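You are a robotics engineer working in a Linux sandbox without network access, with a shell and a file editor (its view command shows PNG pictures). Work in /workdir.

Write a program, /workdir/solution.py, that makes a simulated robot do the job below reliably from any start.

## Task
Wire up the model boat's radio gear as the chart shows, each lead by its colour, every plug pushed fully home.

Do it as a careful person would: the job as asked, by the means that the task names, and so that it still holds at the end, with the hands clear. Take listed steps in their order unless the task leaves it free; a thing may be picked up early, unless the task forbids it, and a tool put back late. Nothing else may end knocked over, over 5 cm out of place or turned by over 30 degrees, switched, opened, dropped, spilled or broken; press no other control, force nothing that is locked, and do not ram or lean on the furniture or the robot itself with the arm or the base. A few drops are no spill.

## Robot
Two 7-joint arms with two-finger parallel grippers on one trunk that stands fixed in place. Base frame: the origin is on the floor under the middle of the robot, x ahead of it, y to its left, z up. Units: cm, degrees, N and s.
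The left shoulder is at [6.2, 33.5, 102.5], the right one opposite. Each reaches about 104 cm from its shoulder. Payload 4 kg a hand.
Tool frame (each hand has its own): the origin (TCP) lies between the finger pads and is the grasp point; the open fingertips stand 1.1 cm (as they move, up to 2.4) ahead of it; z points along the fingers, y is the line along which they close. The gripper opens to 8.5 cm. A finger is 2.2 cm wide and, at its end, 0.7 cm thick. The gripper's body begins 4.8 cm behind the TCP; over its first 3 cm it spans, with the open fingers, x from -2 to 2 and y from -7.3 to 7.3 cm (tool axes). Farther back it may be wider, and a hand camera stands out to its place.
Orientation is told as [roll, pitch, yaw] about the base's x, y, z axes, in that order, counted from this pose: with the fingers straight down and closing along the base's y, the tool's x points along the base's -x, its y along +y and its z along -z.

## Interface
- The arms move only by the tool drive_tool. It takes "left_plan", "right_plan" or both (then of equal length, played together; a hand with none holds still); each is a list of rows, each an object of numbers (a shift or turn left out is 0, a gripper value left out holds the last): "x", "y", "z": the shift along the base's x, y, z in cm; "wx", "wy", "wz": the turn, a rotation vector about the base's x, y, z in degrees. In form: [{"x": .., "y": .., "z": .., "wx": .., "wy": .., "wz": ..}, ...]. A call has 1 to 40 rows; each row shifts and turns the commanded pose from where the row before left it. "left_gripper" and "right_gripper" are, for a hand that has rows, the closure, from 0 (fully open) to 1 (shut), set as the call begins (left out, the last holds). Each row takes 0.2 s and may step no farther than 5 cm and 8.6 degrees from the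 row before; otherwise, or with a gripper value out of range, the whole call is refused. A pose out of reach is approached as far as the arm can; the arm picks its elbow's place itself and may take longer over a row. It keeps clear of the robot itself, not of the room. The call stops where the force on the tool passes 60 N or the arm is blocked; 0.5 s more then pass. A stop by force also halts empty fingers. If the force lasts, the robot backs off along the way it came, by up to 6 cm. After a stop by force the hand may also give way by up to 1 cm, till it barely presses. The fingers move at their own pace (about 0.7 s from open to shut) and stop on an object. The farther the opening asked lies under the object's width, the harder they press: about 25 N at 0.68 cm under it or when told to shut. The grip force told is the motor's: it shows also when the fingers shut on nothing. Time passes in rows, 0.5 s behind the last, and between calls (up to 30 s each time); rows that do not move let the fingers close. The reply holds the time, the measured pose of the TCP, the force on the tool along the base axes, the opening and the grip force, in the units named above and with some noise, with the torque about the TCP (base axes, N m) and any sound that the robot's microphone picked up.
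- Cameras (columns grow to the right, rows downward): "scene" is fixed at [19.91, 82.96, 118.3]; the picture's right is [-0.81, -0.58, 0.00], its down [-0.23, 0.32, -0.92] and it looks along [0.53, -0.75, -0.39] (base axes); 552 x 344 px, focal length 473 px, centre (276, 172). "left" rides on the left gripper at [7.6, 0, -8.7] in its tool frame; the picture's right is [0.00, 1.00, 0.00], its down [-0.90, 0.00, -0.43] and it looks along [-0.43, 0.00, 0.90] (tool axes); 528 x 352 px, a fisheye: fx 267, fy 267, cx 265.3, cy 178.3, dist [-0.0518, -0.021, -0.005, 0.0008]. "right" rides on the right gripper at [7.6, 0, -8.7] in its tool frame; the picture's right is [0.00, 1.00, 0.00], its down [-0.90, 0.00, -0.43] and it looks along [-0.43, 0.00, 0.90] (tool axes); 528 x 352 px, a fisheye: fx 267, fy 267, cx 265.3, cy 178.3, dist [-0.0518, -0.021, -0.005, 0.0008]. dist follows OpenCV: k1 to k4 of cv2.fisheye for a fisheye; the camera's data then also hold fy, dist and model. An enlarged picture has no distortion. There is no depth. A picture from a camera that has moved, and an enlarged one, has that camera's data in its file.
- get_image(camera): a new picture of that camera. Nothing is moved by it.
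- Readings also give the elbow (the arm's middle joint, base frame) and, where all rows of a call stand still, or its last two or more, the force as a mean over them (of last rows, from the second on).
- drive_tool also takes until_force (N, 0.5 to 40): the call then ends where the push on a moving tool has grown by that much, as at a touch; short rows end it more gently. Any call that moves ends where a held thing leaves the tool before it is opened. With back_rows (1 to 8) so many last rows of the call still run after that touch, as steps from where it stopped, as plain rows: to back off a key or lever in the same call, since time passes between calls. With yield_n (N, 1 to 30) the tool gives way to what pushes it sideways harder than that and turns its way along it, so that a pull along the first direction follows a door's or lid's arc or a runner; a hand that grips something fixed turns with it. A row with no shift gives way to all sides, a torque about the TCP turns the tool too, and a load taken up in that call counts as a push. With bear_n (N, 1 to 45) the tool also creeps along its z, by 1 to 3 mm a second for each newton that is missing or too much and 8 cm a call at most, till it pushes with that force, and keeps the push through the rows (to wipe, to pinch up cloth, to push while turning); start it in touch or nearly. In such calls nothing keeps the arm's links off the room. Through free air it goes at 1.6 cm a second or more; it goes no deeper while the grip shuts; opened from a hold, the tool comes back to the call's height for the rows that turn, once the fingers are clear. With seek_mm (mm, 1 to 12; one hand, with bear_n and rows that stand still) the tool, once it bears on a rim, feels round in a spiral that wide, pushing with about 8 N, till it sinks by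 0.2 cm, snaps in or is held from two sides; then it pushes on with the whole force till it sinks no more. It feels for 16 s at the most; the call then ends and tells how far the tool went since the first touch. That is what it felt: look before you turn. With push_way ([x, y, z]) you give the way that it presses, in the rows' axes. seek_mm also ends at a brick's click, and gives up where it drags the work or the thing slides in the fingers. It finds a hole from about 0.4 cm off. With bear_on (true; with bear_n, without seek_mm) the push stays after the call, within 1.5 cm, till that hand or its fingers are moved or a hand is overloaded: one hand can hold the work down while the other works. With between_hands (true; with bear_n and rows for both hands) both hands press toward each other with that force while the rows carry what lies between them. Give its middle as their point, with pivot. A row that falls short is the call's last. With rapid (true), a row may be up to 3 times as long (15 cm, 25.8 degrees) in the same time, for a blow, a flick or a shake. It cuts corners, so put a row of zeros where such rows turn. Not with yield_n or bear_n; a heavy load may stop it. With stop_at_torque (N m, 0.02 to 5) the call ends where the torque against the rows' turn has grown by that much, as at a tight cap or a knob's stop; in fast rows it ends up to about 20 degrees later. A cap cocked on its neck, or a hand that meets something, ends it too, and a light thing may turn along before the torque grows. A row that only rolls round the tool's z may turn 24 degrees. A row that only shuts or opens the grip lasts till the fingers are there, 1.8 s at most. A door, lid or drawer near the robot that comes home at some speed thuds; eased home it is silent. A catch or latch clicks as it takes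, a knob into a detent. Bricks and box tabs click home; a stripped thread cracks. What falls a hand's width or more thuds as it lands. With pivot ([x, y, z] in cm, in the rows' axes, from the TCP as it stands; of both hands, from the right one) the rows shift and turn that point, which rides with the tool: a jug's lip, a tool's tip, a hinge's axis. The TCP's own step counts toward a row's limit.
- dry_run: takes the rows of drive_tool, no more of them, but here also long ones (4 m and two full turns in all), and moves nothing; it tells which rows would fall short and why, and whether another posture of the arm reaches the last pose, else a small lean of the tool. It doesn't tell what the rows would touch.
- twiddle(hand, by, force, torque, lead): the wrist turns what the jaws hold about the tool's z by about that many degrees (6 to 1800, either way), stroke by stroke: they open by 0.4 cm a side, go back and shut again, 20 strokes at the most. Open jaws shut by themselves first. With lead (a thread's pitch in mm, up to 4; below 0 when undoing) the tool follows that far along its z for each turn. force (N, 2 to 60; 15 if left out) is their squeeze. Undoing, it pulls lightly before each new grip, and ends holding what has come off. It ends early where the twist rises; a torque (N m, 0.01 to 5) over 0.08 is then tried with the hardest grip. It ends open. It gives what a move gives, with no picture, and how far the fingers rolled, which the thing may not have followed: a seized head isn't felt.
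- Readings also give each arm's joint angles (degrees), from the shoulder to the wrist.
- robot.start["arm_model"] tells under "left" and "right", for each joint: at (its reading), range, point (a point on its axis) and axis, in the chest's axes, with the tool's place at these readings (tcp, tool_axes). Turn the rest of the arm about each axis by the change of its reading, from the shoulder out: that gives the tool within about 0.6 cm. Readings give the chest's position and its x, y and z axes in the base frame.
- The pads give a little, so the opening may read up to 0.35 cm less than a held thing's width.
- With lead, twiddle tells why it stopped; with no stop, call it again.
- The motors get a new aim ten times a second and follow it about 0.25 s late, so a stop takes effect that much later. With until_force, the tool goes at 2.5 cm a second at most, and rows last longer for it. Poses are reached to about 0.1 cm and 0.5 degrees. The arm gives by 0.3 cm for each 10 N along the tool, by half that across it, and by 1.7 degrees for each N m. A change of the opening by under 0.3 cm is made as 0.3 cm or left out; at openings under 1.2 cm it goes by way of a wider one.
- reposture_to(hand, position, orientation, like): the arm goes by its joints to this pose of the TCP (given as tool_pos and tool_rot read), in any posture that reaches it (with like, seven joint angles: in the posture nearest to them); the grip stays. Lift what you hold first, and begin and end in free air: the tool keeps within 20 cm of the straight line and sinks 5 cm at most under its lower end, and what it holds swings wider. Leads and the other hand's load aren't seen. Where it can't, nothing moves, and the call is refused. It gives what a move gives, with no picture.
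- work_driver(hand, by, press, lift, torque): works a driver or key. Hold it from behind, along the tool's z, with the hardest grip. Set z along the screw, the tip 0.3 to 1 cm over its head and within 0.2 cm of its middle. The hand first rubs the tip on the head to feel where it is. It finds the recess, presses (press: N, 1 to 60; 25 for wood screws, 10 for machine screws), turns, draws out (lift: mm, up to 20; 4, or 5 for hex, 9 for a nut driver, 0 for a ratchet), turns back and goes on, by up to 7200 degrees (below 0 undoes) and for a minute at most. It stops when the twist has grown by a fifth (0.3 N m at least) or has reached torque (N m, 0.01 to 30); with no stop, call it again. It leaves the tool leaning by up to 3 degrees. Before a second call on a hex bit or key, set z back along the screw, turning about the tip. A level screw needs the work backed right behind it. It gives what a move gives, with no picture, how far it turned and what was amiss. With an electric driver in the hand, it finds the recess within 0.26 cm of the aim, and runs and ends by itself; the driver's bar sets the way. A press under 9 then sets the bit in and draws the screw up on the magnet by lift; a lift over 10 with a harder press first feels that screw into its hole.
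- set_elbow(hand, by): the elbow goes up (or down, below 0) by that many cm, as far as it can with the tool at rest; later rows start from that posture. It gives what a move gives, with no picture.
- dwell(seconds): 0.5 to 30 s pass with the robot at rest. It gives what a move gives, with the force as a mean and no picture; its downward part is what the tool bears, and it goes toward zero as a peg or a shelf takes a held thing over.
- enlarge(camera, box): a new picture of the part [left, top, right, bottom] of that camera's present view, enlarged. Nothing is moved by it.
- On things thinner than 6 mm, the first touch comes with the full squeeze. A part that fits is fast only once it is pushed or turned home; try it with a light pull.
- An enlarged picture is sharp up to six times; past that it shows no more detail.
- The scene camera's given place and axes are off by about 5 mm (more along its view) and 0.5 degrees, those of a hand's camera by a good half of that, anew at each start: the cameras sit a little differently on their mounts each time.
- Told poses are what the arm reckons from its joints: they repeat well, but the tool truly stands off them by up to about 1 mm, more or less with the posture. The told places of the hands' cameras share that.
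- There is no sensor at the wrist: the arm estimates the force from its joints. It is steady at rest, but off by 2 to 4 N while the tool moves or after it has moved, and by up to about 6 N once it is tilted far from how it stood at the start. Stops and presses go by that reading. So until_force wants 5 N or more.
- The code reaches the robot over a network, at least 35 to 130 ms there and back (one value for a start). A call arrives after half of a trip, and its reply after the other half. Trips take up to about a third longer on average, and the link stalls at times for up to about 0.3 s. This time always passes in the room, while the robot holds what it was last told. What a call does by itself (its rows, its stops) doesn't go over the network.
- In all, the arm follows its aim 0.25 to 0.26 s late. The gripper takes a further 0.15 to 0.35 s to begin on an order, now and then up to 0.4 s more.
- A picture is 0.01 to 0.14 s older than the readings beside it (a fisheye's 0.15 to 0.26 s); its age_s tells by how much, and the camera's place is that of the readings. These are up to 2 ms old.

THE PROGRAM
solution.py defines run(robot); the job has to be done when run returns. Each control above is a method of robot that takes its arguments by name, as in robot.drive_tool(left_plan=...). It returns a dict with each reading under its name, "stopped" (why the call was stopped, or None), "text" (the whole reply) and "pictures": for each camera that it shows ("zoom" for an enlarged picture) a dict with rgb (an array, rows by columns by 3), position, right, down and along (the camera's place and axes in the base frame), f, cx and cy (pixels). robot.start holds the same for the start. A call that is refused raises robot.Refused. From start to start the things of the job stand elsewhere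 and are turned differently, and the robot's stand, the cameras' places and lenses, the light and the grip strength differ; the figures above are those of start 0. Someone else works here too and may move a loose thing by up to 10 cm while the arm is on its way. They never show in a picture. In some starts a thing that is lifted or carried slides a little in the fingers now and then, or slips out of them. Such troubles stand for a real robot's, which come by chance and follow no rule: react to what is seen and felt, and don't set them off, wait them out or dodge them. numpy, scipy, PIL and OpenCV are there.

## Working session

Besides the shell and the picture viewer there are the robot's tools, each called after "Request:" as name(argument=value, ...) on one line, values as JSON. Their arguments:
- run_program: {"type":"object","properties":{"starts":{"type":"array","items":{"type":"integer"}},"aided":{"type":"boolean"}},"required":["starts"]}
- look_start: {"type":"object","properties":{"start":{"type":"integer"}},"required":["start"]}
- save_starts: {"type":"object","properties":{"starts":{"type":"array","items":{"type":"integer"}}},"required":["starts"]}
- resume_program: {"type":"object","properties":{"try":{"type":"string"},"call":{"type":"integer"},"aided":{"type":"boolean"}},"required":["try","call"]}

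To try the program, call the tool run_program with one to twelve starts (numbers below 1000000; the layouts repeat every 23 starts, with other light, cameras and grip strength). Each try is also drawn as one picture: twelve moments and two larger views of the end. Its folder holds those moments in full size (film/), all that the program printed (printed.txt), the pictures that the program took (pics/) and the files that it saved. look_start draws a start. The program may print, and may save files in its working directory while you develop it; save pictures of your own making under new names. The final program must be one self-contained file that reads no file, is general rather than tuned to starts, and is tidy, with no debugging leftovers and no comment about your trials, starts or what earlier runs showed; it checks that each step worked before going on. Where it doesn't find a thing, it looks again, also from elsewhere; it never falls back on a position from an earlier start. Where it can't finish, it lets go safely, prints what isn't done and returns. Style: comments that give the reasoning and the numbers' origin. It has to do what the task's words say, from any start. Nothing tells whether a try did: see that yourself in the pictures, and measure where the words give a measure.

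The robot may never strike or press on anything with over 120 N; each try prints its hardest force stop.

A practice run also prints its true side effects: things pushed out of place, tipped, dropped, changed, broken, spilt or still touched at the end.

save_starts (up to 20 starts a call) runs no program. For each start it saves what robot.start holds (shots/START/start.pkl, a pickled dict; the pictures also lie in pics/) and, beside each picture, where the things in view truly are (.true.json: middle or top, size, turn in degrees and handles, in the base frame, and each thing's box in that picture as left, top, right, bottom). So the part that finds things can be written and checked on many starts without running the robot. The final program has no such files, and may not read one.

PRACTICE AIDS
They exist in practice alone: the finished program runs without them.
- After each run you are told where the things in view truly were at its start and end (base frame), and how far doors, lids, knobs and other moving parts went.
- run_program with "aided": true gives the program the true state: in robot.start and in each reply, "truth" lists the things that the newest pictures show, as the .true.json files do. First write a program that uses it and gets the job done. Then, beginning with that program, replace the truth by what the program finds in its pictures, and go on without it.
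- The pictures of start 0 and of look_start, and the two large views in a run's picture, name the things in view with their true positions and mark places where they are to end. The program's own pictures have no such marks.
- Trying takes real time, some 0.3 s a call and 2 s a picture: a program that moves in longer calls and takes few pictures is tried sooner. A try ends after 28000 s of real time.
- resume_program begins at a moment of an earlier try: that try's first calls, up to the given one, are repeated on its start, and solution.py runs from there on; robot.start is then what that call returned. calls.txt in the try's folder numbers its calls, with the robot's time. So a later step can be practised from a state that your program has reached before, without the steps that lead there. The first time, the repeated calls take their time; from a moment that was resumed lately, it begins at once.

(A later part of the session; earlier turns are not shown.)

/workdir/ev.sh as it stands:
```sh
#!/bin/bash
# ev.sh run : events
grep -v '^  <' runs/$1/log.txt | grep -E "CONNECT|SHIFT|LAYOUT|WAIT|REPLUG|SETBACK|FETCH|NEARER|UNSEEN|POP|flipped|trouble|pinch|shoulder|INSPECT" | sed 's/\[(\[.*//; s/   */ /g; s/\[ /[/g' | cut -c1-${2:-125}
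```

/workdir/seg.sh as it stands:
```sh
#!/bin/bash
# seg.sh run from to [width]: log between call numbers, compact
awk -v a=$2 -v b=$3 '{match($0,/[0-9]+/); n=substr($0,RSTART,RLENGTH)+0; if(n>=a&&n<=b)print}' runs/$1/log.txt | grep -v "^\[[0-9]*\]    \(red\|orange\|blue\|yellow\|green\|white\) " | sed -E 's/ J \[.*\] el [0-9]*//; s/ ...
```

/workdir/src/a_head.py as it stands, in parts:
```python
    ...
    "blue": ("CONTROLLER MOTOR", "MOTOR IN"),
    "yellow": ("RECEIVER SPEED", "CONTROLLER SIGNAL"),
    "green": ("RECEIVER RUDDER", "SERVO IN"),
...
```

View /workdir/runs/026_start40/film.png

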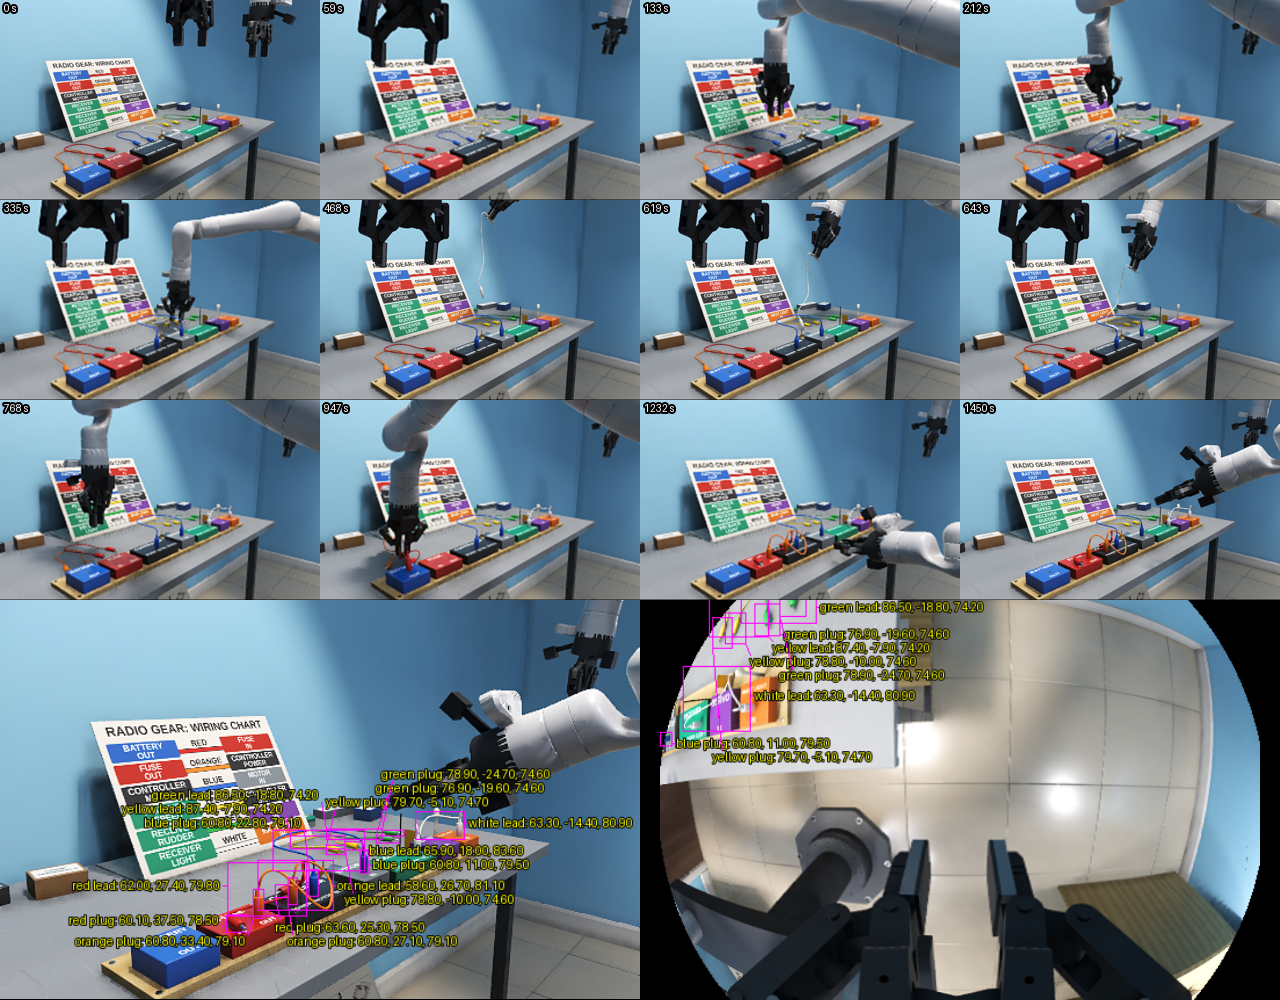

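```bash
cd /workdir && awk -v a=515 -v b=562 '{match($0,/[0-9]+/); n=substr($0,RSTART,RLENGTH)+0; if(n>=a&&n<=b)print}' runs/026_start40/log.txt | sed -E 's/ +/ /g; s/\[ /[/g' | cut -c1-250; echo; awk -v a=668 -v b=712 '{match($0,/[0-9]+/); n=substr($0,RSTART,RLENGTH)+0; if(n>=a&&n<=b)print}' runs/026_start40/log.txt | sed -E 's/ +/ /g; s/\[ /[/g' | cut -c1-230
```

```text
 <516> 907.5 drive l n=9 [74.05, 29.78, 97.67] [-0.1, 19.7, -177.5] F [-0.9, 0.5, 0.9] g 8.53 0.1 J [0, 40, -8, 63, 9, 56, -11] el 134 
[517] orange 0.76[72.9 44. 0.6 340.2 3.5] 0.67[71. 38.8 0.7 340.6 -11. ]
[517] SHIFT orange left [71.06 38.75 74.58 340.29 0. ] -15 to [77.5 47.73 74.58 340.29 0. ]
 <518> 912.4 drive l n=9 [70.01, 39.16, 86.18] [-0.1, 15.2, 160.0] F [-2.1, 0.8, 2.0] g 2.48 0.1 J [-19, 47, -19, 74, 9, 46, 21] el 131 
 <519> 916.0 drive l n=15 [69.99, 39.16, 79.93] [0.3, 15.0, 160.2] F [0.9, 0.0, 0.9] g 2.48 0.1 J [-18, 52, -18, 77, 10, 39, 21] el 128 
[520] close 0.97 [-0.05 0.02 -0. -0.01 0. ]
 <521> 917.9 drive l n=6 [70.35, 39.03, 78.22] [-0.1, 15.2, 160.6] F [-1.2, -1.4, 1.8] g 2.48 0.0 J [-17, 53, -17, 77, 11, 37, 20] el 127 
 <522> 920.4 drive l n=11 [70.77, 38.97, 76.72] [-0.2, 15.1, 160.2] F [-3.6, -0.9, 3.1] g 2.48 0.1 J [-17, 55, -16, 76, 11, 36, 20] el 126 stopped in row 10 (left hand): the force on the tool changed by as much as was asked; the 
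 <523> 921.2 drive l n=1 [70.77, 38.96, 76.71] [-0.2, 15.1, 160.2] F [-3.6, -1.1, 3.0] g 2.48 0.1 J [-17, 55, -16, 76, 11, 36, 20] el 126 
[523] touch 0.21
 <524> 924.7 drive l n=1 [70.89, 39.22, 77.14] [-0.5, 15.4, 160.3] F [-1.1, 0.6, 5.7] g 1.32 39.7 J [-17, 55, -16, 76, 11, 36, 20] el 126 
 <525> 926.9 drive l n=8 [70.79, 38.9, 79.73] [0.2, 15.0, 160.3] F [0.5, 1.0, -1.4] g 1.32 40.1 J [-17, 53, -17, 75, 10, 40, 21] el 127 
[526] hold 0.26 [-0.5 0. 2.49] -15.4 => [-0.13 0.15 2.66] 14.2 
 <527> 928.5 drive l n=4 [70.83, 38.92, 80.67] [0.2, 15.0, 160.3] F [-0.7, -0.1, 0.6] g 1.32 40.2 J [-17, 52, -17, 74, 10, 41, 21] el 128 
[528] hold 0.19 [-0.5 0. 2.49] -15.4 => [-0.26 0. 2.52] -20.6 
 <529> 930.3 drive l n=4 [70.84, 39.0, 81.75] [0.2, 15.0, 160.3] F [0.3, 0.0, -0.4] g 1.32 40.5 J [-18, 51, -17, 74, 10, 42, 21] el 128 
[530] hold 0.2 [-0.5 0. 2.49] -15.4 => [-0.27 0.19 2.53] -21.6 
 <531> 934.1 drive l n=20 [73.79, 43.36, 80.83] [0.3, 15.1, 160.1] F [-0.1, 0.3, -0.2] g 1.32 39.4 J [-20, 56, -18, 64, 9, 47, 26] el 125 stopped in row 14 (left hand): the force on the tool changed by as much as was asked; the ['heard: pop']
[531] trouble: the left hand did not get there (stopped in row 14 (left hand): the force on the tool changed by as much as was asked; the commanded pose now lies on the row's line, as far along as the tool got)
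 <532> 936.7 drive l n=10 [73.47, 43.33, 95.39] [0.3, 11.2, 160.3] F [-6.6, 1.4, -6.0] g 1.32 40.1 J [-18, 50, -18, 47, 8, 73, 25] el 129 
 <533> 940.0 drive l n=7 [74.77, 37.55, 86.75] [-0.4, 16.1, 160.1] F [-0.9, 0.7, -0.8] g 1.32 39.6 J [-14, 51, -17, 63, 9, 51, 20] el 128 
 <534> 943.8 drive l n=16 [74.35, 37.76, 79.96] [-0.3, 15.1, 160.2] F [-1.6, 1.6, 1.9] g 1.32 40.1 J [-14, 56, -16, 66, 9, 44, 20] el 125 
 <535> 946.6 drive l n=19 [74.9, 37.67, 78.15] [-0.3, 14.4, 160.7] F [-3.6, 2.0, 2.3] g 1.32 40.2 J [-13, 58, -15, 64, 10, 44, 20] el 124 stopped in row 11 (left hand): the force on the tool changed by as much as was asked; the 
 <536> 947.4 drive l n=1 [74.92, 37.68, 78.2] [-0.3, 14.5, 160.7] F [-3.3, 2.3, 2.5] g 1.32 40.1 J [-13, 58, -15, 64, 10, 44, 20] el 124 
 <537> 949.5 drive l n=1 [74.86, 37.69, 78.3] [-0.4, 14.3, 160.7] F [-1.6, 0.1, 0.7] g 2.48 0.0 J [-13, 58, -15, 64, 10, 44, 19] el 124 
 <538> 952.1 drive l n=10 [74.99, 37.56, 95.71] [0.1, 12.3, 160.7] F [-0.6, 1.1, 0.9] g 2.48 0.0 J [-12, 50, -16, 47, 8, 71, 20] el 129 
[538] SETBACK the left hand did not get there (stopped in row 14 (left hand): the force on the tool changed by as much as was asked; the commanded pose now lies on the row's line, as far along as the tool got)
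[538] POP
 <539> 954.5 drive l n=9 [64.89, 45.25, 97.14] [0.2, 8.4, -168.8] F [-0.8, -0.6, 1.5] g 2.48 0.0 J [-16, 37, -7, 68, 5, 66, -2] el 136 
 <540> 955.4 set_e l n=0 [64.9, 45.23, 97.12] [0.2, 8.4, -168.8] F [-0.8, -0.6, 1.5] g 2.48 0.0 J [-16, 37, -7, 68, 5, 66, -2] el 135 
 <541> 958.2 drive l n=10 [62.97, 44.86, 97.22] [-0.4, 59.8, -169.2] F [-1.4, -0.5, 1.1] g 2.48 0.0 J [-7, 24, 6, 129, 5, -33, -5] el 140 
 <542> 961.0 drive l n=11 [48.92, 44.75, 88.77] [1.2, 77.9, 164.3] F [-1.1, -2.5, 0.8] g 2.48 0.0 J [-52, 58, 5, 142, 70, -88, 17] el 124 
 <543> 962.7 drive l n=6 [48.83, 44.16, 78.79] [-1.5, 77.9, 173.7] F [-1.0, -0.4, 1.4] g 2.48 0.0 J [-53, 85, -6, 142, 54, -100, 43] el 106 
 <545> 964.5 drive l n=5 [48.77, 38.02, 78.21] [0.7, 78.0, 166.5] F [-2.4, 0.1, 1.4] g 2.48 0.1 J [-52, 87, -8, 142, 58, -94, 47] el 104 
 <547> 966.6 drive l n=7 [49.03, 24.97, 78.28] [-0.2, 78.1, 150.0] F [-1.1, -0.6, 1.1] g 2.48 0.1 J [-38, 88, -14, 142, 55, -91, 51] el 103 
 <549> 969.3 drive l n=8 [48.97, 13.72, 78.76] [-0.1, 78.1, 166.4] F [-0.7, -0.5, 0.1] g 2.48 0.0 J [-18, 125, -58, 142, 37, -117, 96] el 78 
[550] seats left {'BATTERY OUT': (0.42, 0.46), 'FUSE IN': (0.54, 0.14), 'CONTROLLER MOTOR': (0.09, 0.66), 'MOTOR IN': (-0.0, 0.5)}
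 <551> 970.2 drive l n=5 [49.13, 13.68, 79.17] [-0.1, 78.1, 166.9] F [-0.3, -1.4, 1.0] g 2.48 0.0 J [-18, 125, -60, 142, 36, -117, 98] el 78 
 <552> 971.0 drive l n=16 [49.18, 13.75, 79.26] [-0.1, 78.2, 166.9] F [-0.5, -1.4, 1.1] g 2.48 0.0 J [-18, 125, -60, 142, 36, -117, 98] el 78 
 <553> 971.9 drive l n=20 [49.2, 13.77, 79.28] [1.3, 78.0, 168.6] F [-1.0, -1.2, 0.1] g 2.48 0.0 J [-18, 125, -60, 142, 36, -117, 98] el 78 
 <554> 972.7 drive l n=5 [49.52, 15.53, 79.45] [2.6, 75.2, 170.7] F [0.0, -2.0, 1.7] g 2.48 0.0 J [-20, 125, -63, 144, 32, -117, 99] el 78 
 <555> 989.0 repos l n=0 [49.57, 15.51, 79.48] [3.1, 75.3, 171.4] F [-1.6, -1.9, 0.5] g 2.48 0.1 J [-90, -111, -118, 144, -19, -73, -98] el 86 
 <556> 991.4 drive l n=20 [49.47, 14.91, 93.57] [-1.0, 75.1, -176.7] F [-1.7, -2.4, 1.6] g 2.48 0.0 J [-82, -69, -108, 143, -13, -37, -64] el 116 
 <557> 992.2 drive l n=4 [49.63, 17.07, 93.83] [-1.7, 71.2, -176.4] F [-1.1, -0.8, 1.6] g 2.48 0.1 J [-85, -65, -105, 144, -2, -38, -66] el 119 
 <558> 993.5 repos l n=0 [49.63, 17.02, 93.85] [-1.8, 71.3, -176.5] F [-1.6, -1.1, 2.2] g 2.48 0.1 J [-83, -70, -100, 144, 6, -38, -77] el 116 
 <559> 999.6 drive l n=16 [49.93, 52.08, 103.79] [0.1, 10.0, -179.9] F [0.3, -0.5, 0.7] g 2.48 0.0 J [-168, -28, -115, 86, -33, 75, 55] el 139 
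[559] SETBACK a hand does not get out of the way
 <560> 1002.0 drive l n=9 [59.91, 39.85, 95.17] [-0.3, 19.8, -176.8] F [-0.6, 1.3, 0.9] g 8.53 0.0 J [-152, -35, -119, 96, -47, 52, 45] el 136 
 <561> 1010.0 repos l n=0 [59.88, 39.78, 95.12] [-0.3, 19.9, -176.7] F [-1.8, 1.2, 0.3] g 8.53 0.0 J [11, 25, 27, 98, -22, 40, 23] el 140 

 <668> 1181.4 drive l n=2 [58.57, 26.66, 79.98] [0.9, 75.0, -167.5] F [-1.0, 0.8, 8.5] g 1.28 39.7 J [24, 70, -4, 134, -37, -97, -12] el 116 
 <669> 1183.2 drive l n=1 [58.57, 26.66, 79.99] [1.0, 75.0, -167.4] F [-1.7, -0.4, 1.2] g 2.48 0.0 J [24, 70, -4, 134, -37, -97, -12] el 116 
 <670> 1185.0 drive l n=6 [54.92, 25.87, 80.41] [0.3, 74.3, -168.2] F [0.0, -0.5, 1.9] g 2.48 0.0 J [27, 72, -6, 139, -42, -102, -16] el 115 
 <671> 1189.3 drive l n=16 [58.81, 25.26, 95.93] [0.0, 11.7, 171.2] F [-1.7, 0.3, 0.0] g 2.48 0.1 J [16, 26, 11, 89, -7, 52, 6] el 140 
[671] POP
 <672> 1192.5 drive l n=13 [64.95, 45.28, 97.07] [-0.1, 8.1, -169.0] F [-0.3, -0.1, 0.8] g 2.48 0.1 J [-2, 37, 18, 68, -12, 67, 9] el 135 
 <673> 1193.3 set_e l n=0 [64.95, 45.26, 97.06] [-0.1, 8.1, -169.0] F [-0.4, -0.1, 0.8] g 2.48 0.0 J [-2, 37, 18, 68, -12, 67, 9] el 135 
 <674> 1196.3 drive l n=10 [62.87, 44.79, 97.26] [-0.2, 60.0, -169.1] F [-0.5, 0.8, 0.5] g 2.48 0.1 J [-27, 25, -19, 128, -9, -34, 14] el 140 
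 <675> 1199.1 drive l n=11 [48.9, 44.69, 88.65] [0.1, 78.0, 163.2] F [-2.3, -0.6, 0.3] g 2.48 0.1 J [-74, 62, -24, 141, 66, -63, 28] el 121 
 <676> 1200.9 drive l n=6 [48.88, 44.22, 78.8] [0.5, 78.3, 175.6] F [-1.5, -0.8, 2.6] g 2.48 0.0 J [-69, 89, -21, 142, 54, -83, 55] el 102 
 <678> 1202.6 drive l n=5 [48.74, 37.98, 78.3] [0.1, 77.8, 165.7] F [-0.6, -0.6, 0.6] g 2.48 0.1 J [-64, 90, -20, 142, 56, -79, 56] el 102 
 <680> 1204.4 drive l n=5 [48.82, 34.2, 78.26] [0.5, 77.7, 160.6] F [0.1, -1.0, 1.2] g 2.48 0.0 J [-61, 90, -21, 142, 57, -77, 57] el 102 
 <682> 1206.1 drive l n=5 [49.0, 28.84, 78.29] [-0.9, 78.2, 153.0] F [0.6, -1.6, -0.1] g 2.48 0.1 J [-55, 92, -23, 142, 56, -76, 59] el 100 
 <684> 1207.9 drive l n=5 [49.0, 25.0, 78.32] [-0.5, 78.3, 149.9] F [0.2, -2.0, 0.6] g 2.48 0.0 J [-50, 94, -26, 142, 53, -77, 62] el 99 
 <686> 1210.3 drive l n=8 [48.97, 13.68, 78.74] [1.5, 77.8, 167.7] F [-0.6, 0.1, 0.9] g 2.48 0.1 J [-18, 124, -58, 142, 36, -116, 95] el 78 
[687] seats left {'BATTERY OUT': (0.78, 0.14), 'FUSE IN': (-0.03, 0.08), 'FUSE OUT': (0.06, 0.47), 'CONTROLLER POWER': (0.12, 0.54), 'CONTROLLER MOTOR': (0.09, 0.65), 'MOTOR IN': (-0.03, 0.48)}
 <688> 1211.2 drive l n=5 [49.04, 13.74, 79.14] [1.8, 77.8, 168.9] F [-1.3, -1.3, 0.5] g 2.48 0.1 J [-18, 126, -60, 142, 36, -117, 98] el 78 
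 <689> 1212.0 drive l n=16 [49.16, 13.77, 79.16] [1.6, 77.8, 168.8] F [-2.0, -2.0, -0.5] g 2.48 0.0 J [-18, 125, -60, 142, 36, -117, 97] el 78 
 <690> 1212.8 drive l n=20 [49.15, 13.76, 79.29] [1.6, 77.8, 168.8] F [-1.0, -2.4, 0.0] g 2.48 0.0 J [-18, 125, -60, 142, 36, -117, 98] el 78 
 <691> 1213.6 drive l n=4 [49.34, 15.33, 79.47] [3.0, 75.1, 170.6] F [-0.8, -0.5, 1.1] g 2.48 0.0 J [-20, 125, -63, 145, 31, -117, 99] el 78 
 <692> 1214.5 drive l n=20 [49.4, 15.35, 79.45] [3.0, 75.1, 171.1] F [-1.0, -0.7, 1.4] g 2.48 0.0 J [-20, 125, -63, 144, 31, -117, 99] el 78 
 <693> 1215.2 drive l n=4 [49.49, 15.54, 79.43] [2.9, 75.1, 171.1] F [-1.2, -1.0, 1.5] g 2.48 0.0 J [-20, 125, -63, 144, 31, -117, 99] el 78 
 <694> 1232.2 repos l n=0 [49.52, 15.5, 79.42] [2.6, 75.5, 170.8] F [-1.6, -1.5, 2.3] g 2.48 0.0 J [-88, -114, -116, 144, -17, -71, -102] el 84 
 <695> 1234.7 drive l n=20 [49.48, 14.91, 90.02] [0.4, 74.9, -175.3] F [-1.9, -0.6, 1.3] g 2.48 0.1 J [-82, -79, -109, 142, -10, -38, -76] el 109 
 <696> 1235.7 drive l n=4 [49.58, 17.07, 90.28] [-0.5, 71.1, -175.4] F [-1.2, -0.5, 1.8] g 2.48 0.0 J [-86, -74, -107, 144, -1, -41, -77] el 112 
 <697> 1236.5 repos l n=0 [49.58, 17.11, 90.27] [-0.5, 71.1, -175.3] F [-1.4, -0.8, 1.7] g 2.48 0.0 J [-85, -75, -106, 145, 0, -41, -78] el 112 
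[697] SETBACK a hand does not get out of the way
 <698> 1237.3 drive l n=1 [49.58, 17.09, 90.29] [-0.5, 71.1, -175.4] F [-1.5, -0.4, 1.6] g 2.48 0.2 J [-85, -75, -106, 144, 0, -41, -78] el 112 
 <699> 1238.4 drive l n=16 [48.82, 16.97, 92.58] [0.3, 63.5, -173.7] F [-2.2, -0.8, 1.3] g 2.48 0.1 J [-84, -59, -102, 143, 10, -31, -73] el 123 
 <700> 1239.2 drive l n=16 [48.82, 16.97, 92.54] [0.2, 63.6, -173.7] F [-2.3, -1.0, 1.3] g 2.48 0.2 J [-84, -59, -102, 143, 10, -31, -73] el 123 
 <701> 1240.3 repos l n=0 [48.82, 16.96, 92.53] [0.2, 63.6, -173.8] F [-2.0, -0.4, 2.4] g 2.48 0.1 J [-83, -62, -100, 143, 15, -31, -78] el 121 
 <702> 1241.1 drive l n=16 [48.83, 16.95, 92.74] [0.3, 63.6, -173.7] F [-1.6, 0.2, 2.0] g 2.48 0.2 J [-83, -61, -100, 142, 15, -31, -78] el 121 
 <703> 1241.9 repos l n=0 [48.83, 16.96, 92.75] [0.2, 63.6, -173.7] F [-1.9, 0.8, 1.5] g 2.48 0.1 J [-83, -60, -100, 142, 14, -31, -77] el 122 
 <704> 1242.7 drive l n=16 [48.82, 16.96, 92.74] [0.2, 63.6, -173.7] F [-2.0, 0.9, 1.6] g 2.48 0.1 J [-83, -60, -100, 142, 14, -31, -77] el 122 
 <705> 1243.7 repos l n=0 [48.82, 16.97, 92.72] [0.2, 63.6, -173.8] F [-2.3, 0.6, 1.5] g 2.48 0.1 J [-83, -61, -100, 142, 15, -31, -78] el 122 
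[705] SETBACK a hand does not get out of the way
 <706> 1244.5 drive l n=1 [48.83, 16.96, 92.73] [0.2, 63.6, -173.8] F [-2.2, 0.6, 1.4] g 2.48 0.1 J [-83, -61, -100, 142, 15, -31, -78] el 122 
 <707> 1245.3 drive l n=15 [48.83, 16.96, 92.73] [0.2, 63.6, -173.8] F [-2.2, 0.6, 1.4] g 2.48 0.0 J [-83, -61, -100, 142, 15, -31, -78] el 122 
 <708> 1246.1 drive l n=16 [48.83, 16.96, 92.73] [0.2, 63.6, -173.8] F [-2.2, 0.6, 1.5] g 2.48 0.0 J [-83, -61, -100, 142, 15, -31, -78] el 122 
 <709> 1247.0 repos l n=0 [48.84, 16.97, 92.74] [0.3, 63.6, -173.7] F [-2.3, 0.4, 0.9] g 2.48 0.1 J [-83, -61, -100, 143, 14, -31, -77] el 122 
 <710> 1247.8 drive l n=16 [48.83, 16.96, 92.73] [0.3, 63.6, -173.7] F [-2.3, 0.4, 0.9] g 2.48 0.0 J [-83, -61, -100, 143, 14, -31, -77] el 122 
 <711> 1248.7 repos l n=0 [48.82, 16.96, 92.71] [0.2, 63.6, -173.9] F [-2.1, 0.2, 1.5] g 2.48 0.0 J [-83, -61, -100, 142, 15, -31, -78] el 121 
 <712> 1249.4 drive l n=16 [48.81, 16.94, 92.83] [0.3, 63.6, -173.7] F [-2.0, 0.1, 1.1] g 2.48 0.0 J [-83, -61, -100, 142, 15, -31, -78] el 122 
[712] SETBACK a hand does not get out of the way
```

```bash
cd /workdir && cat pv.py; ls runs/026_start40/pics | sed -n '1,400p' | awk -F_ '$1>=510 && $1<=575' | tr '\n' ' '; python3 pv.py 3 420 026_start40 513 515 517 520 526 530
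```

```text
import sys,re,glob,cv2,numpy as np,json
def files(run):
    moves={int(m) for m in re.findall(r'^  <(\d+)>',open(f'runs/{run}/log.txt').read(),re.M)}
    txt=open(f'runs/{run}/log.txt').read()
    moves|={int(m)-1 for m in re.findall(r'^\[(\d+)\] hang',txt,re.M)} if run.startswith('013') else set()
    fs=[f for f in sorted(glob.glob(f'runs/{run}/pics/*.png'),key=lambda f:int(f.split('/')[-1].split('_')[0])) if '/000_' not in f]
    ns=[n for n in range(1,3000) if n not in moves][:len(fs)]
    return dict(zip(ns,fs))
def pic(run,n):
    f=files(run)[n]; d=json.load(open(f[:-4]+'.json')); d['rgb']=cv2.imread(f)[:,:,::-1].copy(); return d
def montage(ims,cols,out='v/a.png'):
    rows=[np.hstack(ims[i:i+cols]) for i in range(0,len(ims),cols)]
    W=max(r.shape[1] for r in rows)
    cv2.imwrite(out,np.vstack([np.pad(r,((0,0),(0,W-r.shape[1]),(0,0))) for r in rows]))
def tile(im,H,label):
    s=H/im.shape[0]; im=cv2.resize(im,None,fx=s,fy=s,interpolation=cv2.INTER_CUBIC if s>1 else cv2.INTER_AREA)
    cv2.putText(im,label,(3,14),0,0.5,(0,255,255),1); return im
if __name__=='__main__':
    cols,H=int(sys.argv[1]),int(sys.argv[2]); ims=[]
    for a in sys.argv[3:]:
        if '_' in a: run=a; F=files(run); continue
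        n=max(k for k in F if k<=int(a))
        ims.append(tile(cv2.imread(F[n]),H,f'{run[4:]}:{n}'))
    montage(ims,cols)
517_zoom.json 517_zoom.png 519_zoom.json 519_zoom.png 521_zoom.json 521_zoom.png 525_zoom.json 525_zoom.png 532_zoom.json 532_zoom.png 538_zoom.json 538_zoom.png 543_zoom.json 543_zoom.png 554_zoom.json 554_zoom.png 556_zoom.json 556_zoom.png 559_zoom.json 559_zoom.png 561_zoom.json 561_zoom.png 563_zoom.json 563_zoom.png 565_zoom.json 565_zoom.png 568_zoom.json 568_zoom.png 574_zoom.json 574_zoom.png 
```

View /workdir/v/a.png

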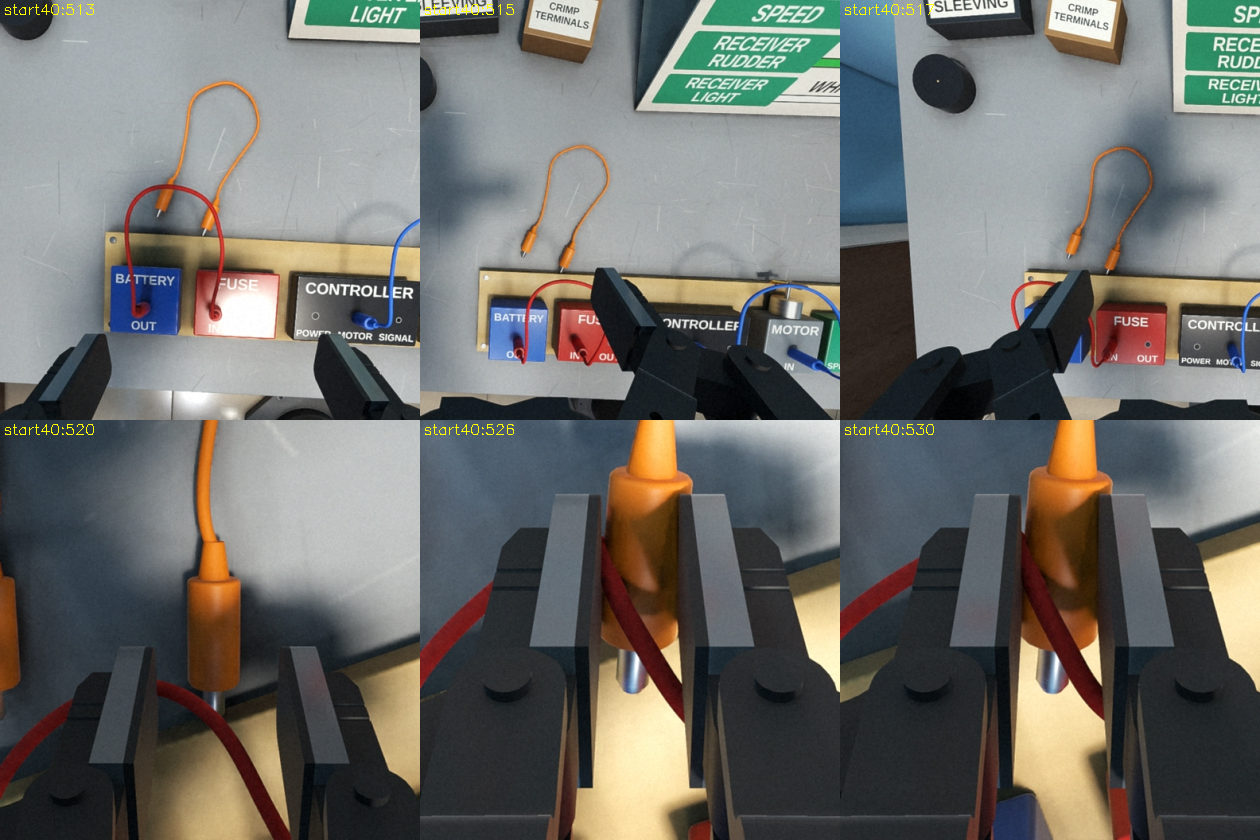

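```bash
cd /workdir && for s in 39 41 43 44 48 51 53 60; do echo "== $s"; ./ev.sh 026_start$s 110 | grep -v CONNECT; done; grep -h "seats" runs/026_*/log.txt | sed -E "s/'//g; s/\[[0-9]+\] +seats //; s/CONTROLLER/C/g; s/RECEIVER/R/g" | cut -c1-210
```

```text
== 39
[106] LAYOUT RECEIVER SPEED [77.44 -17.08 74.64 147.43 0. ]
[118] trouble: the right hand did not get there (out of reach)
[125] SETBACK the right hand did not get there (out of reach)
[183] LAYOUT RECEIVER SPEED [77.44 -17.08 74.64 147.43 0. ]
[195] trouble: the right hand did not get there (out of reach)
[202] SETBACK the right hand did not get there (out of reach)
[260] LAYOUT CONTROLLER SIGNAL [75.46 -8.18 74.64 131.21 0. ]
[316] FETCH yellow [73.16 -5.67 74.64 190.78 0. ] 10
[322] pinch right [67.65 -5.41 75.93 335.11 0. ] 0 [-0.51 0. 1.6 ] to [76.46 -8.18 74.64 163.11 0. ]
[382] SHIFT blue left [74.98 7.92 74.64 381.37 0. ] -15 to [78.48 3.42 74.64 351.37 0. ]
[497] trouble: the blue plug does not go into MOTOR IN
[504] SETBACK the blue plug does not go into MOTOR IN
[562] SHIFT green right [74.06 -30.29 74.64 378. 0. ] -15 to [77.41 -33.3 74.64 378. 0. ]
[713] LAYOUT CONTROLLER POWER [77.48 6.62 74.64 147.43 0. ]
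[816] SHIFT red left [73.38 17.38 74.64 17.73 0. ] -15 to [77.5 15.87 74.64 17.73 0. ]
[932] SHIFT white right [73.57 1.57 74.64 345.95 0. ] -15 to [80.45 -11.94 74.64 345.95 0. ]
[990] trouble: the white plug does not go into RECEIVER LIGHT
[997] SETBACK the white plug does not go into RECEIVER LIGHT
[1117] INSPECT proud {'MOTOR IN'}
[1123] INSPECT set()
[1123] REPLUG MOTOR IN
[1189] INSPECT proud set()
[1189] INSPECT set()
== 41
[62] SHIFT blue left [73.51 17.42 74.69 380.33 0. ] -15 to [79.43 15.92 74.69 380.33 0. ]
[303] LAYOUT SERVO IN [77.46 -23.12 74.69 147.58 0. ]
[318] trouble: the right hand did not get there (out of reach)
[325] SETBACK the right hand did not get there (out of reach)
[331] FETCH green [71.39 -18.41 74.69 315.89 0. ] 21
[337] pinch right [74.99 -21.34 74.35 -34.18 0. ] 0 [-0.37 0. 2.14] to [75.46 -21.41 74.69 285.89 0. ]
[358] SHIFT green right [75.1 -17.11 75.08 349.55 18.78] -12 to [79.46 -24.61 74.69 349.55 0. ]
[454] WAIT red
[466] SHIFT orange left [72.36 45.22 74.69 348.87 0. ] -15 to [77.4 45.23 74.69 348.87 0. ]
[562] SHIFT yellow right [73.91 -13.79 74.69 379.59 0. ] -15 to [77.46 -13.78 74.69 379.59 0. ]
[664] FETCH red [71.33 30.98 74.69 283.5 0. ] 21
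[670] pinch left [74.02 21.37 74.8 -85.91 0. ] 0 [-0.49 0. 1.68] to [75.41 33.98 74.69 283.5 0. ]
[727] LAYOUT FUSE IN [77.4 48.38 74.69 -147.48 0. ]
[858] INSPECT proud set()
[858] INSPECT set()
== 43
[63] SHIFT blue left [72.51 3.8 74.6 370.35 0. ] -15 to [81.18 14.32 74.6 370.35 0. ]
[135] LAYOUT CONTROLLER MOTOR [75.2 0.87 74.6 140.49 0. ]
[588] trouble: the white plug does not go into RECEIVER LIGHT
[595] SETBACK the white plug does not go into RECEIVER LIGHT
[702] INSPECT proud set()
[702] INSPECT set()
== 44
[63] SHIFT blue left [73.49 15.48 74.56 372.21 0. ] -15 to [80.36 15.49 74.56 372.21 0. ]
[137] LAYOUT CONTROLLER MOTOR [81.37 7.28 74.56 152.95 0. ]
[237] SHIFT red left [74.09 27.09 74.56 19.92 0. ] -15 to [79.35 25.6 74.56 19.92 0. ]
[694] INSPECT proud set()
[694] INSPECT set()
[701] SETBACK a hand does not get out of the way
== 48
[60] SHIFT green right [72.59 -36.56 74.66 354.64 0. ] -15 to [79.41 -39.54 74.66 354.64 0. ]
[213] LAYOUT CONTROLLER MOTOR [75.24 16.39 74.66 -136.87 0. ]
[228] trouble: the left hand did not get there (out of reach)
[235] SETBACK the left hand did not get there (out of reach)
[247] SHIFT blue left [74.96 15.97 74.92 347.91 -11.96] -15 to [77.2 29.48 74.66 347.91 0. ]
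[271] FETCH blue [78.47 20.96 74.87 439.61 -9.49] 19
[277] pinch left [79.03 32.04 74.16 83.52 0. ] 0 [-0.33 0.7 2.29] to [76.24 17.95 74.66 439.61 0. ]
[298] SHIFT blue left [74.91 28.96 74.66 311.58 0. ] -15 to [77.18 36.46 74.66 311.58 0. ]
[475] SHIFT orange left [71.84 20.25 74.66 15.51 0. ] -15 to [79.23 20.27 74.66 15.51 0. ]
[775] INSPECT proud set()
[775] INSPECT set()
== 51
[146] SHIFT blue left [76.88 1.72 74.66 383.29 0. ] -15 to [78.3 16.73 74.66 383.29 0. ]
[172] SHIFT blue left [77.86 10.97 74.66 415.67 0. ] -28 to [75.29 24.46 74.66 445.67 0. ]
[198] SHIFT blue left [70.97 27.73 74.92 12.91 12.4 ] -15 to [79.29 26.24 74.66 12.91 0. ]
[212] trouble: the left hand did not get there (stopped in row 10 (left hand): the force on the tool changed b
[219] SETBACK the left hand did not get there (stopped in row 10 (left hand): the force on the tool changed by
[219] POP
[229] INSPECT proud {'FUSE IN', 'BATTERY OUT'}
[235] INSPECT {'FUSE IN', 'BATTERY OUT'}
[331] SHIFT yellow right [86.13 -22.72 74.66 -7.42 0. ] -20 to [79.35 -22.73 74.66 -7.42 0. ]
[603] WAIT orange
[609] FETCH red [76.47 28.43 74.66 119.97 0. ] 17
[615] pinch left [75.88 31.07 79.27 -33.36 0. ] 0 [-0.72 0. 0.8 ] to [77.29 25.43 74.66 119.97 0. ]
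[620] SETBACK the fingers did not close on the cord
[634] SHIFT red left [71.42 26.71 74.66 104.54 0. ] -15 to [78.27 40.21 74.66 74.54 0. ]
[862] INSPECT proud set()
[862] INSPECT set()
== 53
[403] SHIFT green right [74.71 -22.08 74.57 322.36 0. ] -15 to [77.34 -23.58 74.57 322.36 0. ]
[466] LAYOUT SERVO IN [77.33 -2.23 74.57 -147.52 0. ]
[553] trouble: the green plug slipped out
[553] SETBACK the green plug slipped out
[638] LAYOUT SERVO IN [77.34 -23.23 74.57 147.53 0. ]
[689] trouble: the green plug does not go into SERVO IN
[696] SETBACK the green plug does not go into SERVO IN
[702] FETCH green [74.89 -20.74 74.97 32.5 19.7 ] 21
[708] pinch right [77.83 -19.18 75.93 216.73 0. ] 0 [-0.72 0. 0.8 ] to [75.34 -28.24 74.57 32.5 0. ]
[779] LAYOUT SERVO IN [77.34 -23.23 74.57 147.53 0. ]
[788] trouble: the right hand did not get there (stopped in row 4 (right hand): the held thing left the tool; 
[788] SETBACK the right hand did not get there (stopped in row 4 (right hand): the held thing left the tool; t
[796] WAIT yellow
[802] FETCH green [73.79 -11.37 74.87 366.7 0. ] 21
[808] pinch right [77.15 -10.64 75.1 34.11 0. ] -10 [-0.54 0. 1.34] to [75.34 -20.37 74.57 366.7 0. ]
[814] SETBACK the fingers did not close on the cord
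[828] SHIFT green right [73.43 -10.58 74.57 350.9 0. ] -15 to [79.34 -21.08 74.57 350.9 0. ]
[834] trouble: something is in the fingers' way
[834] SETBACK something is in the fingers' way
[848] SHIFT green right [73.5 -10.95 74.57 350.39 0. ] -15 to [79.34 -19.95 74.57 350.39 0. ]
[930] LAYOUT SERVO IN [77.34 -23.23 74.57 147.53 0. ]
[972] trouble: the green plug does not go into SERVO IN
[979] SETBACK the green plug does not go into SERVO IN
[1024] trouble: the green plug does not go into RECEIVER RUDDER
[1031] SETBACK the green plug does not go into RECEIVER RUDDER
[1043] SHIFT green left [70.38 -6.58 74.96 265.1 19.22] -20 to [77.33 5.42 74.57 295.1 0. ]
[1070] FETCH green [76.4 -11.21 74.57 334.48 0. ] 18
[1076] pinch right [78.47 -12.37 77.37 337.15 0. ] -10 [-0.71 0. 0.68] to [76.34 -15.71 74.57 334.48 0. ]
[1093] FETCH yellow [72.31 -9. 74.57 339.04 0. ] 21
[1099] pinch right [77.56 -11.41 74.29 -42.85 0. ] -10 [-0.33 0. 2.2 ] to [76.34 -15. 74.57 309.04 0. ]
[1173] INSPECT {'CONTROLLER SIGNAL'}
[1179] LAYOUT RECEIVER SPEED [77.33 13.87 74.57 -147.52 0. ]
[1194] trouble: the left hand did not get there (out of reach)
[1200] SETBACK the left hand did not get there (out of reach)
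[1212] SHIFT yellow right [73.49 9.41 74.57 71.43 0. ] -28 to [75.33 19.91 74.57 41.43 0. ]
[1239] FETCH yellow [73.36 21.65 74.57 33.1 0. ] 21
[1245] pinch left [81.02 26.06 74.25 28.46 0. ] -10 [-0.32 0. 2.24] to [75.33 15.65 74.57 63.1 0. ]
[1344] FETCH green [80.9 -20.93 74.57 85.83 0. ] 5
[1350] pinch right [81.36 -17.54 74.94 252.29 0. ] 20 [-0.44 0. 1.91] to [75.34 -26.93 74.57 85.83 0. ]
[1492] INSPECT proud set()
[1492] INSPECT set()
== 60
[63] SHIFT blue left [72.53 9.29 74.59 4.84 0. ] -15 to [79.29 9.29 74.59 4.84 0. ]
[546] LAYOUT RECEIVER SPEED [77.29 8.94 74.59 -147.54 0. ]
[662] SETBACK a hand does not get out of the way
[691] SETBACK a hand does not get out of the way
[721] SETBACK a hand does not get out of the way
right {MAST LIGHT IN: (0.03, 0.51), SERVO IN: (0.09, 0.5), R LIGHT: (0.15, 0.53), R RUDDER: (0.09, 0.55), R SPEED: (0.12, 0.54)}
left {BATTERY OUT: (-0.0, 0.43), FUSE IN: (0.12, 0.44), FUSE OUT: (0.12, 0.48), C POWER: (0.09, 0.69), C MOTOR: (0.09, 0.66), C SIGNAL: (0.12, 0.69), MOTOR IN: (0.3, 0.55)}
left {BATTERY OUT: (0.03, 0.42), FUSE IN: (0.12, 0.43), FUSE OUT: (0.06, 0.48), C POWER: (0.09, 0.7), C MOTOR: (0.09, 0.66), C SIGNAL: (0.09, 0.7), MOTOR IN: (-0.03, 0.48)}
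right {MAST LIGHT IN: (0.06, 0.52), SERVO IN: (0.12, 0.51), R LIGHT: (0.15, 0.54), R RUDDER: (0.06, 0.55), R SPEED: (0.09, 0.55)}
left {BATTERY OUT: (0.42, 0.46), FUSE IN: (0.54, 0.14), C MOTOR: (0.09, 0.66), MOTOR IN: (-0.0, 0.5)}
left {BATTERY OUT: (0.78, 0.14), FUSE IN: (-0.03, 0.08), FUSE OUT: (0.06, 0.47), C POWER: (0.12, 0.54), C MOTOR: (0.09, 0.65), MOTOR IN: (-0.03, 0.48)}
left {BATTERY OUT: (-0.06, 0.44), FUSE IN: (0.03, 0.45), FUSE OUT: (0.03, 0.47), C POWER: (0.03, 0.51), C MOTOR: (-0.0, 0.54), C SIGNAL: (-0.0, 0.63), MOTOR IN: (-0.15, 0.51), R SPEED: (0.15, 0.49)}
right {MAST LIGHT IN: (-0.15, 0.52), SERVO IN: (-0.03, 0.62), R LIGHT: (-0.03, 0.51), R RUDDER: (0.03, 0.53)}
right {MAST LIGHT IN: (-0.06, 0.48), SERVO IN: (-0.0, 0.47), R LIGHT: (0.06, 0.57), R RUDDER: (0.06, 0.56), R SPEED: (0.06, 0.59)}
left {BATTERY OUT: (-0.0, 0.41), FUSE IN: (0.06, 0.46), FUSE OUT: (0.06, 0.51), C POWER: (0.06, 0.61), C MOTOR: (-0.0, 0.64), C SIGNAL: (0.06, 0.5), MOTOR IN: (-0.06, 0.56)}
right {MAST LIGHT IN: (0.09, 0.47), SERVO IN: (0.12, 0.51), R LIGHT: (0.15, 0.53), R RUDDER: (0.15, 0.57), R SPEED: (0.21, 0.53)}
left {BATTERY OUT: (-0.0, 0.43), FUSE IN: (0.12, 0.42), FUSE OUT: (0.12, 0.54), C POWER: (0.12, 0.58), C MOTOR: (0.12, 0.6), C SIGNAL: (0.12, 0.68), MOTOR IN: (-0.03, 0.53)}
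right {MAST LIGHT IN: (0.03, 0.53), SERVO IN: (0.21, 0.39), R LIGHT: (0.21, 0.52), R RUDDER: (0.21, 0.56), R SPEED: (0.21, 0.53)}
left {BATTERY OUT: (0.12, 0.44), FUSE IN: (0.18, 0.44), FUSE OUT: (0.15, 0.52), C POWER: (0.15, 0.59), C MOTOR: (0.18, 0.62), C SIGNAL: (0.15, 0.63), MOTOR IN: (0.03, 0.56)}
left {BATTERY OUT: (-0.03, 0.46), FUSE IN: (0.09, 0.44), FUSE OUT: (0.12, 0.52), C POWER: (0.03, 0.57), C MOTOR: (-0.0, 0.62), C SIGNAL: (0.03, 0.6), MOTOR IN: (-0.09, 0.58)}
right {MAST LIGHT IN: (-0.09, 0.53), SERVO IN: (-0.0, 0.51), R LIGHT: (-0.0, 0.54), R RUDDER: (0.06, 0.57), R SPEED: (0.06, 0.55)}
right {MAST LIGHT IN: (-0.06, 0.41), SERVO IN: (-0.03, 0.51), R LIGHT: (-0.0, 0.46), R RUDDER: (-0.0, 0.55), R SPEED: (0.03, 0.55), MOTOR IN: (-0.18, 0.5), C SIGNAL: (-0.06, 0.53)}
left {BATTERY OUT: (-0.03, 0.42), FUSE IN: (0.06, 0.43), FUSE OUT: (0.06, 0.49), C POWER: (-0.0, 0.49), C MOTOR: (0.03, 0.52)}
left {BATTERY OUT: (0.78, 0.19), FUSE IN: (0.36, 0.13)}
right {}
left {BATTERY OUT: (-0.0, 0.42), FUSE IN: (0.09, 0.41), FUSE OUT: (0.12, 0.4), C POWER: (0.03, 0.62), C MOTOR: (0.09, 0.62), C SIGNAL: (0.09, 0.68)}
right {MAST LIGHT IN: (-0.03, 0.55), SERVO IN: (0.12, 0.49), R LIGHT: (0.12, 0.52), R RUDDER: (0.12, 0.57), R SPEED: (0.09, 0.56), MOTOR IN: (-0.09, 0.51)}
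right {MAST LIGHT IN: (0.03, 0.53), SERVO IN: (0.09, 0.55), R LIGHT: (0.21, 0.53), R RUDDER: (0.12, 0.55)}
left {BATTERY OUT: (-0.12, 0.51), FUSE IN: (-0.0, 0.44), FUSE OUT: (-0.0, 0.49), C POWER: (-0.0, 0.57), C MOTOR: (-0.0, 0.62), C SIGNAL: (-0.0, 0.6), MOTOR IN: (-0.15, 0.47), R SPEED: (0.03, 0.47)}
left {BATTERY OUT: (-0.06, 0.48), FUSE IN: (0.06, 0.44), FUSE OUT: (-0.0, 0.51), C POWER: (-0.0, 0.6), C MOTOR: (-0.0, 0.65), C SIGNAL: (0.03, 0.62)}
right {MAST LIGHT IN: (-0.0, 0.65), SERVO IN: (0.09, 0.56), R LIGHT: (0.12, 0.53), R RUDDER: (0.15, 0.57), R SPEED: (0.18, 0.52), MOTOR IN: (-0.09, 0.59)}
left {BATTERY OUT: (-0.03, 0.43), FUSE IN: (0.06, 0.45), FUSE OUT: (0.06, 0.54), C POWER: (0.03, 0.62), C MOTOR: (0.06, 0.68), C SIGNAL: (0.03, 0.69), MOTOR IN: (-0.09, 0.54)}
left {BATTERY OUT: (-0.09, 0.4), FUSE IN: (0.03, 0.46), FUSE OUT: (0.03, 0.52), C POWER: (-0.0, 0.57), C MOTOR: (-0.03, 0.65), C SIGNAL: (-0.0, 0.69), MOTOR IN: (-0.09, 0.55)}
left {BATTERY OUT: (-0.09, 0.42), FUSE IN: (-0.0, 0.45), FUSE OUT: (-0.0, 0.52), C POWER: (-0.03, 0.58), C MOTOR: (-0.0, 0.67), C SIGNAL: (-0.03, 0.68), MOTOR IN: (-0.09, 0.55)}
```

```bash
cd /workdir && python3 pv.py 4 320 026_start51 145 171 194 201 207 211 026_start39 118 180 && ./seg.sh 026_start39 455 504 170 | grep -v "^ <" ; ./seg.sh 026_start39 950 997 170 | grep -v "^ <"; ./seg.sh 026_start43 550 597 170 | grep -v "^ <"
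```

```text
[456] touch -0.06
[459] hold 0.31 [-0.52 0. 1.83] -15.1 => [-0.31 -0.09 1.87] -15.4 
[461] hold 0.25 [-0.52 0. 1.83] -15.1 => [-0.33 -0.05 1.75] -33.3 
[463] hold 0.24 [-0.52 0. 1.83] -15.1 => [-0.32 -0.05 1.74] -34.1 
[464] wall [4.2 6.2 2.8] 0 40
[476] swivel 2.71 -0.05 [18.8 1.8 4.2]
[478] hold 0.6 [-0.53 0. 2.09] 13.0 => [0.09 0.03 1.97] 5.8 
[480] hold 0.47 [-0.53 0. 2.09] 13.0 => [0.07 0.02 1.97] 5.2 
[482] hold 0.5 [-0.53 0. 2.09] 13.0 => [0.01 -0. 1.98] 5.1 
[483] wall [4.2 17.4 2.8] 18 40
[490] swivel 1.42 -0.47 [3.8 -1.1 0.9]
[492] hold 0.51 [0.01 -0. 1.97] 15.0 => [0.38 -0.05 1.79] 28.4 
[494] hold 0.5 [0.01 -0. 1.97] 15.0 => [0.39 -0.05 1.78] 28.5 
[496] hold 0.44 [0.01 -0. 1.97] 15.0 => [0.55 -0.02 1.72] 25.6 
[497] trouble: the blue plug does not go into MOTOR IN
[504] SETBACK the blue plug does not go into MOTOR IN
[955] option left [76.95 -6.55 74.64 322.02 0. ] (-20,array([-0.34,0. ,2.03])) 18.0 clutter 0.0
[955] option right [76.95 -6.55 74.64 322.02 0. ] (-15,array([-0.37,0. ,1.96])) 8.0 clutter 0.0
[955] option left [79.81 -11.57 74.64 7.64 0. ] None inf clutter 0.25
[955] option right [79.81 -11.57 74.64 7.64 0. ] (-12,array([-0.39,0. ,1.93])) 7.0 clutter 0.25
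[955] CONNECT white RECEIVER LIGHT right [76.95 -6.55 74.64 322.02 0. ] -15 []
[958] close 1.0 [-0. -0. -0. 0.02 0. ]
[960] touch -0.08
[963] hold 0.54 [-0.42 0. 2.03] -15.2 => [-0.44 -0.02 2.02] -15.6 
[964] wall [4.2 -9.8 2.5] 0 40
[976] swivel 2.64 -0.39 [7.4 -1.2 3.3]
[978] hold 0.58 [-0.45 -0.02 2.22] 10.0 => [-0.34 -0.08 2.44] 42.4 
[980] hold 0.5 [-0.45 -0.02 2.22] 10.0 => [-0.85 -0.08 2.66] 31.1 
[982] hold 0.49 [-0.45 -0.02 2.22] 10.0 => [-0.85 -0.07 2.67] 31.0 
[986] hold 0.6 [-0.85 -0.07 2.67] 31.0 => [-0.28 -0.08 2.47] 46.1 
[988] hold 0.58 [-0.85 -0.07 2.67] 31.0 => [-0.32 -0.07 2.51] 46.2 
[990] hold 0.56 [-0.85 -0.07 2.67] 31.0 => [-0.3 -0.07 2.5 ] 46.3 
[990] trouble: the white plug does not go into RECEIVER LIGHT
[997] SETBACK the white plug does not go into RECEIVER LIGHT
[550] push {'snap'} [0.07 0.01 -1.49] 89.4 
[560] option left [79.77 2.72 74.6 343.11 0. ] (-15,array([-0.37,0. ,1.96])) 8.0 clutter 0.0
[560] option right [79.77 2.72 74.6 343.11 0. ] (-28,array([-0.29,0. ,2.14])) 20.0 clutter 0.0
[560] option left [78.13 -2.62 74.6 343. 0. ] (-20,array([-0.34,0. ,2.03])) 18.0 clutter 0.0
[560] option right [78.13 -2.62 74.6 343. 0. ] (-15,array([-0.37,0. ,1.96])) 8.0 clutter 0.0
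[560] CONNECT white RECEIVER LIGHT right [78.13 -2.62 74.6 343. 0. ] -15 []
[563] close 1.0 [0.01 -0.03 -0. 0.09 0. ]
[565] touch 0.02
[568] hold 0.54 [-0.45 -0. 1.98] -15.0 => [-0.37 0.04 2. ] -14.2 
[569] wall [4.2 -9.8 2.5] 0 40
[581] swivel 2.65 -0.88 [5.4 0.7 5.3]
[583] hold 0.31 [-0.38 0.04 2.16] 10.0 => [0.12 0.08 2.03] 26.4 
[585] hold 0.45 [-0.38 0.04 2.16] 10.0 => [0.12 0.09 2.07] 23.2 
[587] hold 0.44 [-0.38 0.04 2.16] 10.0 => [0.13 0.09 2.07] 23.3 
[588] trouble: the white plug does not go into RECEIVER LIGHT
[595] SETBACK the white plug does not go into RECEIVER LIGHT
```

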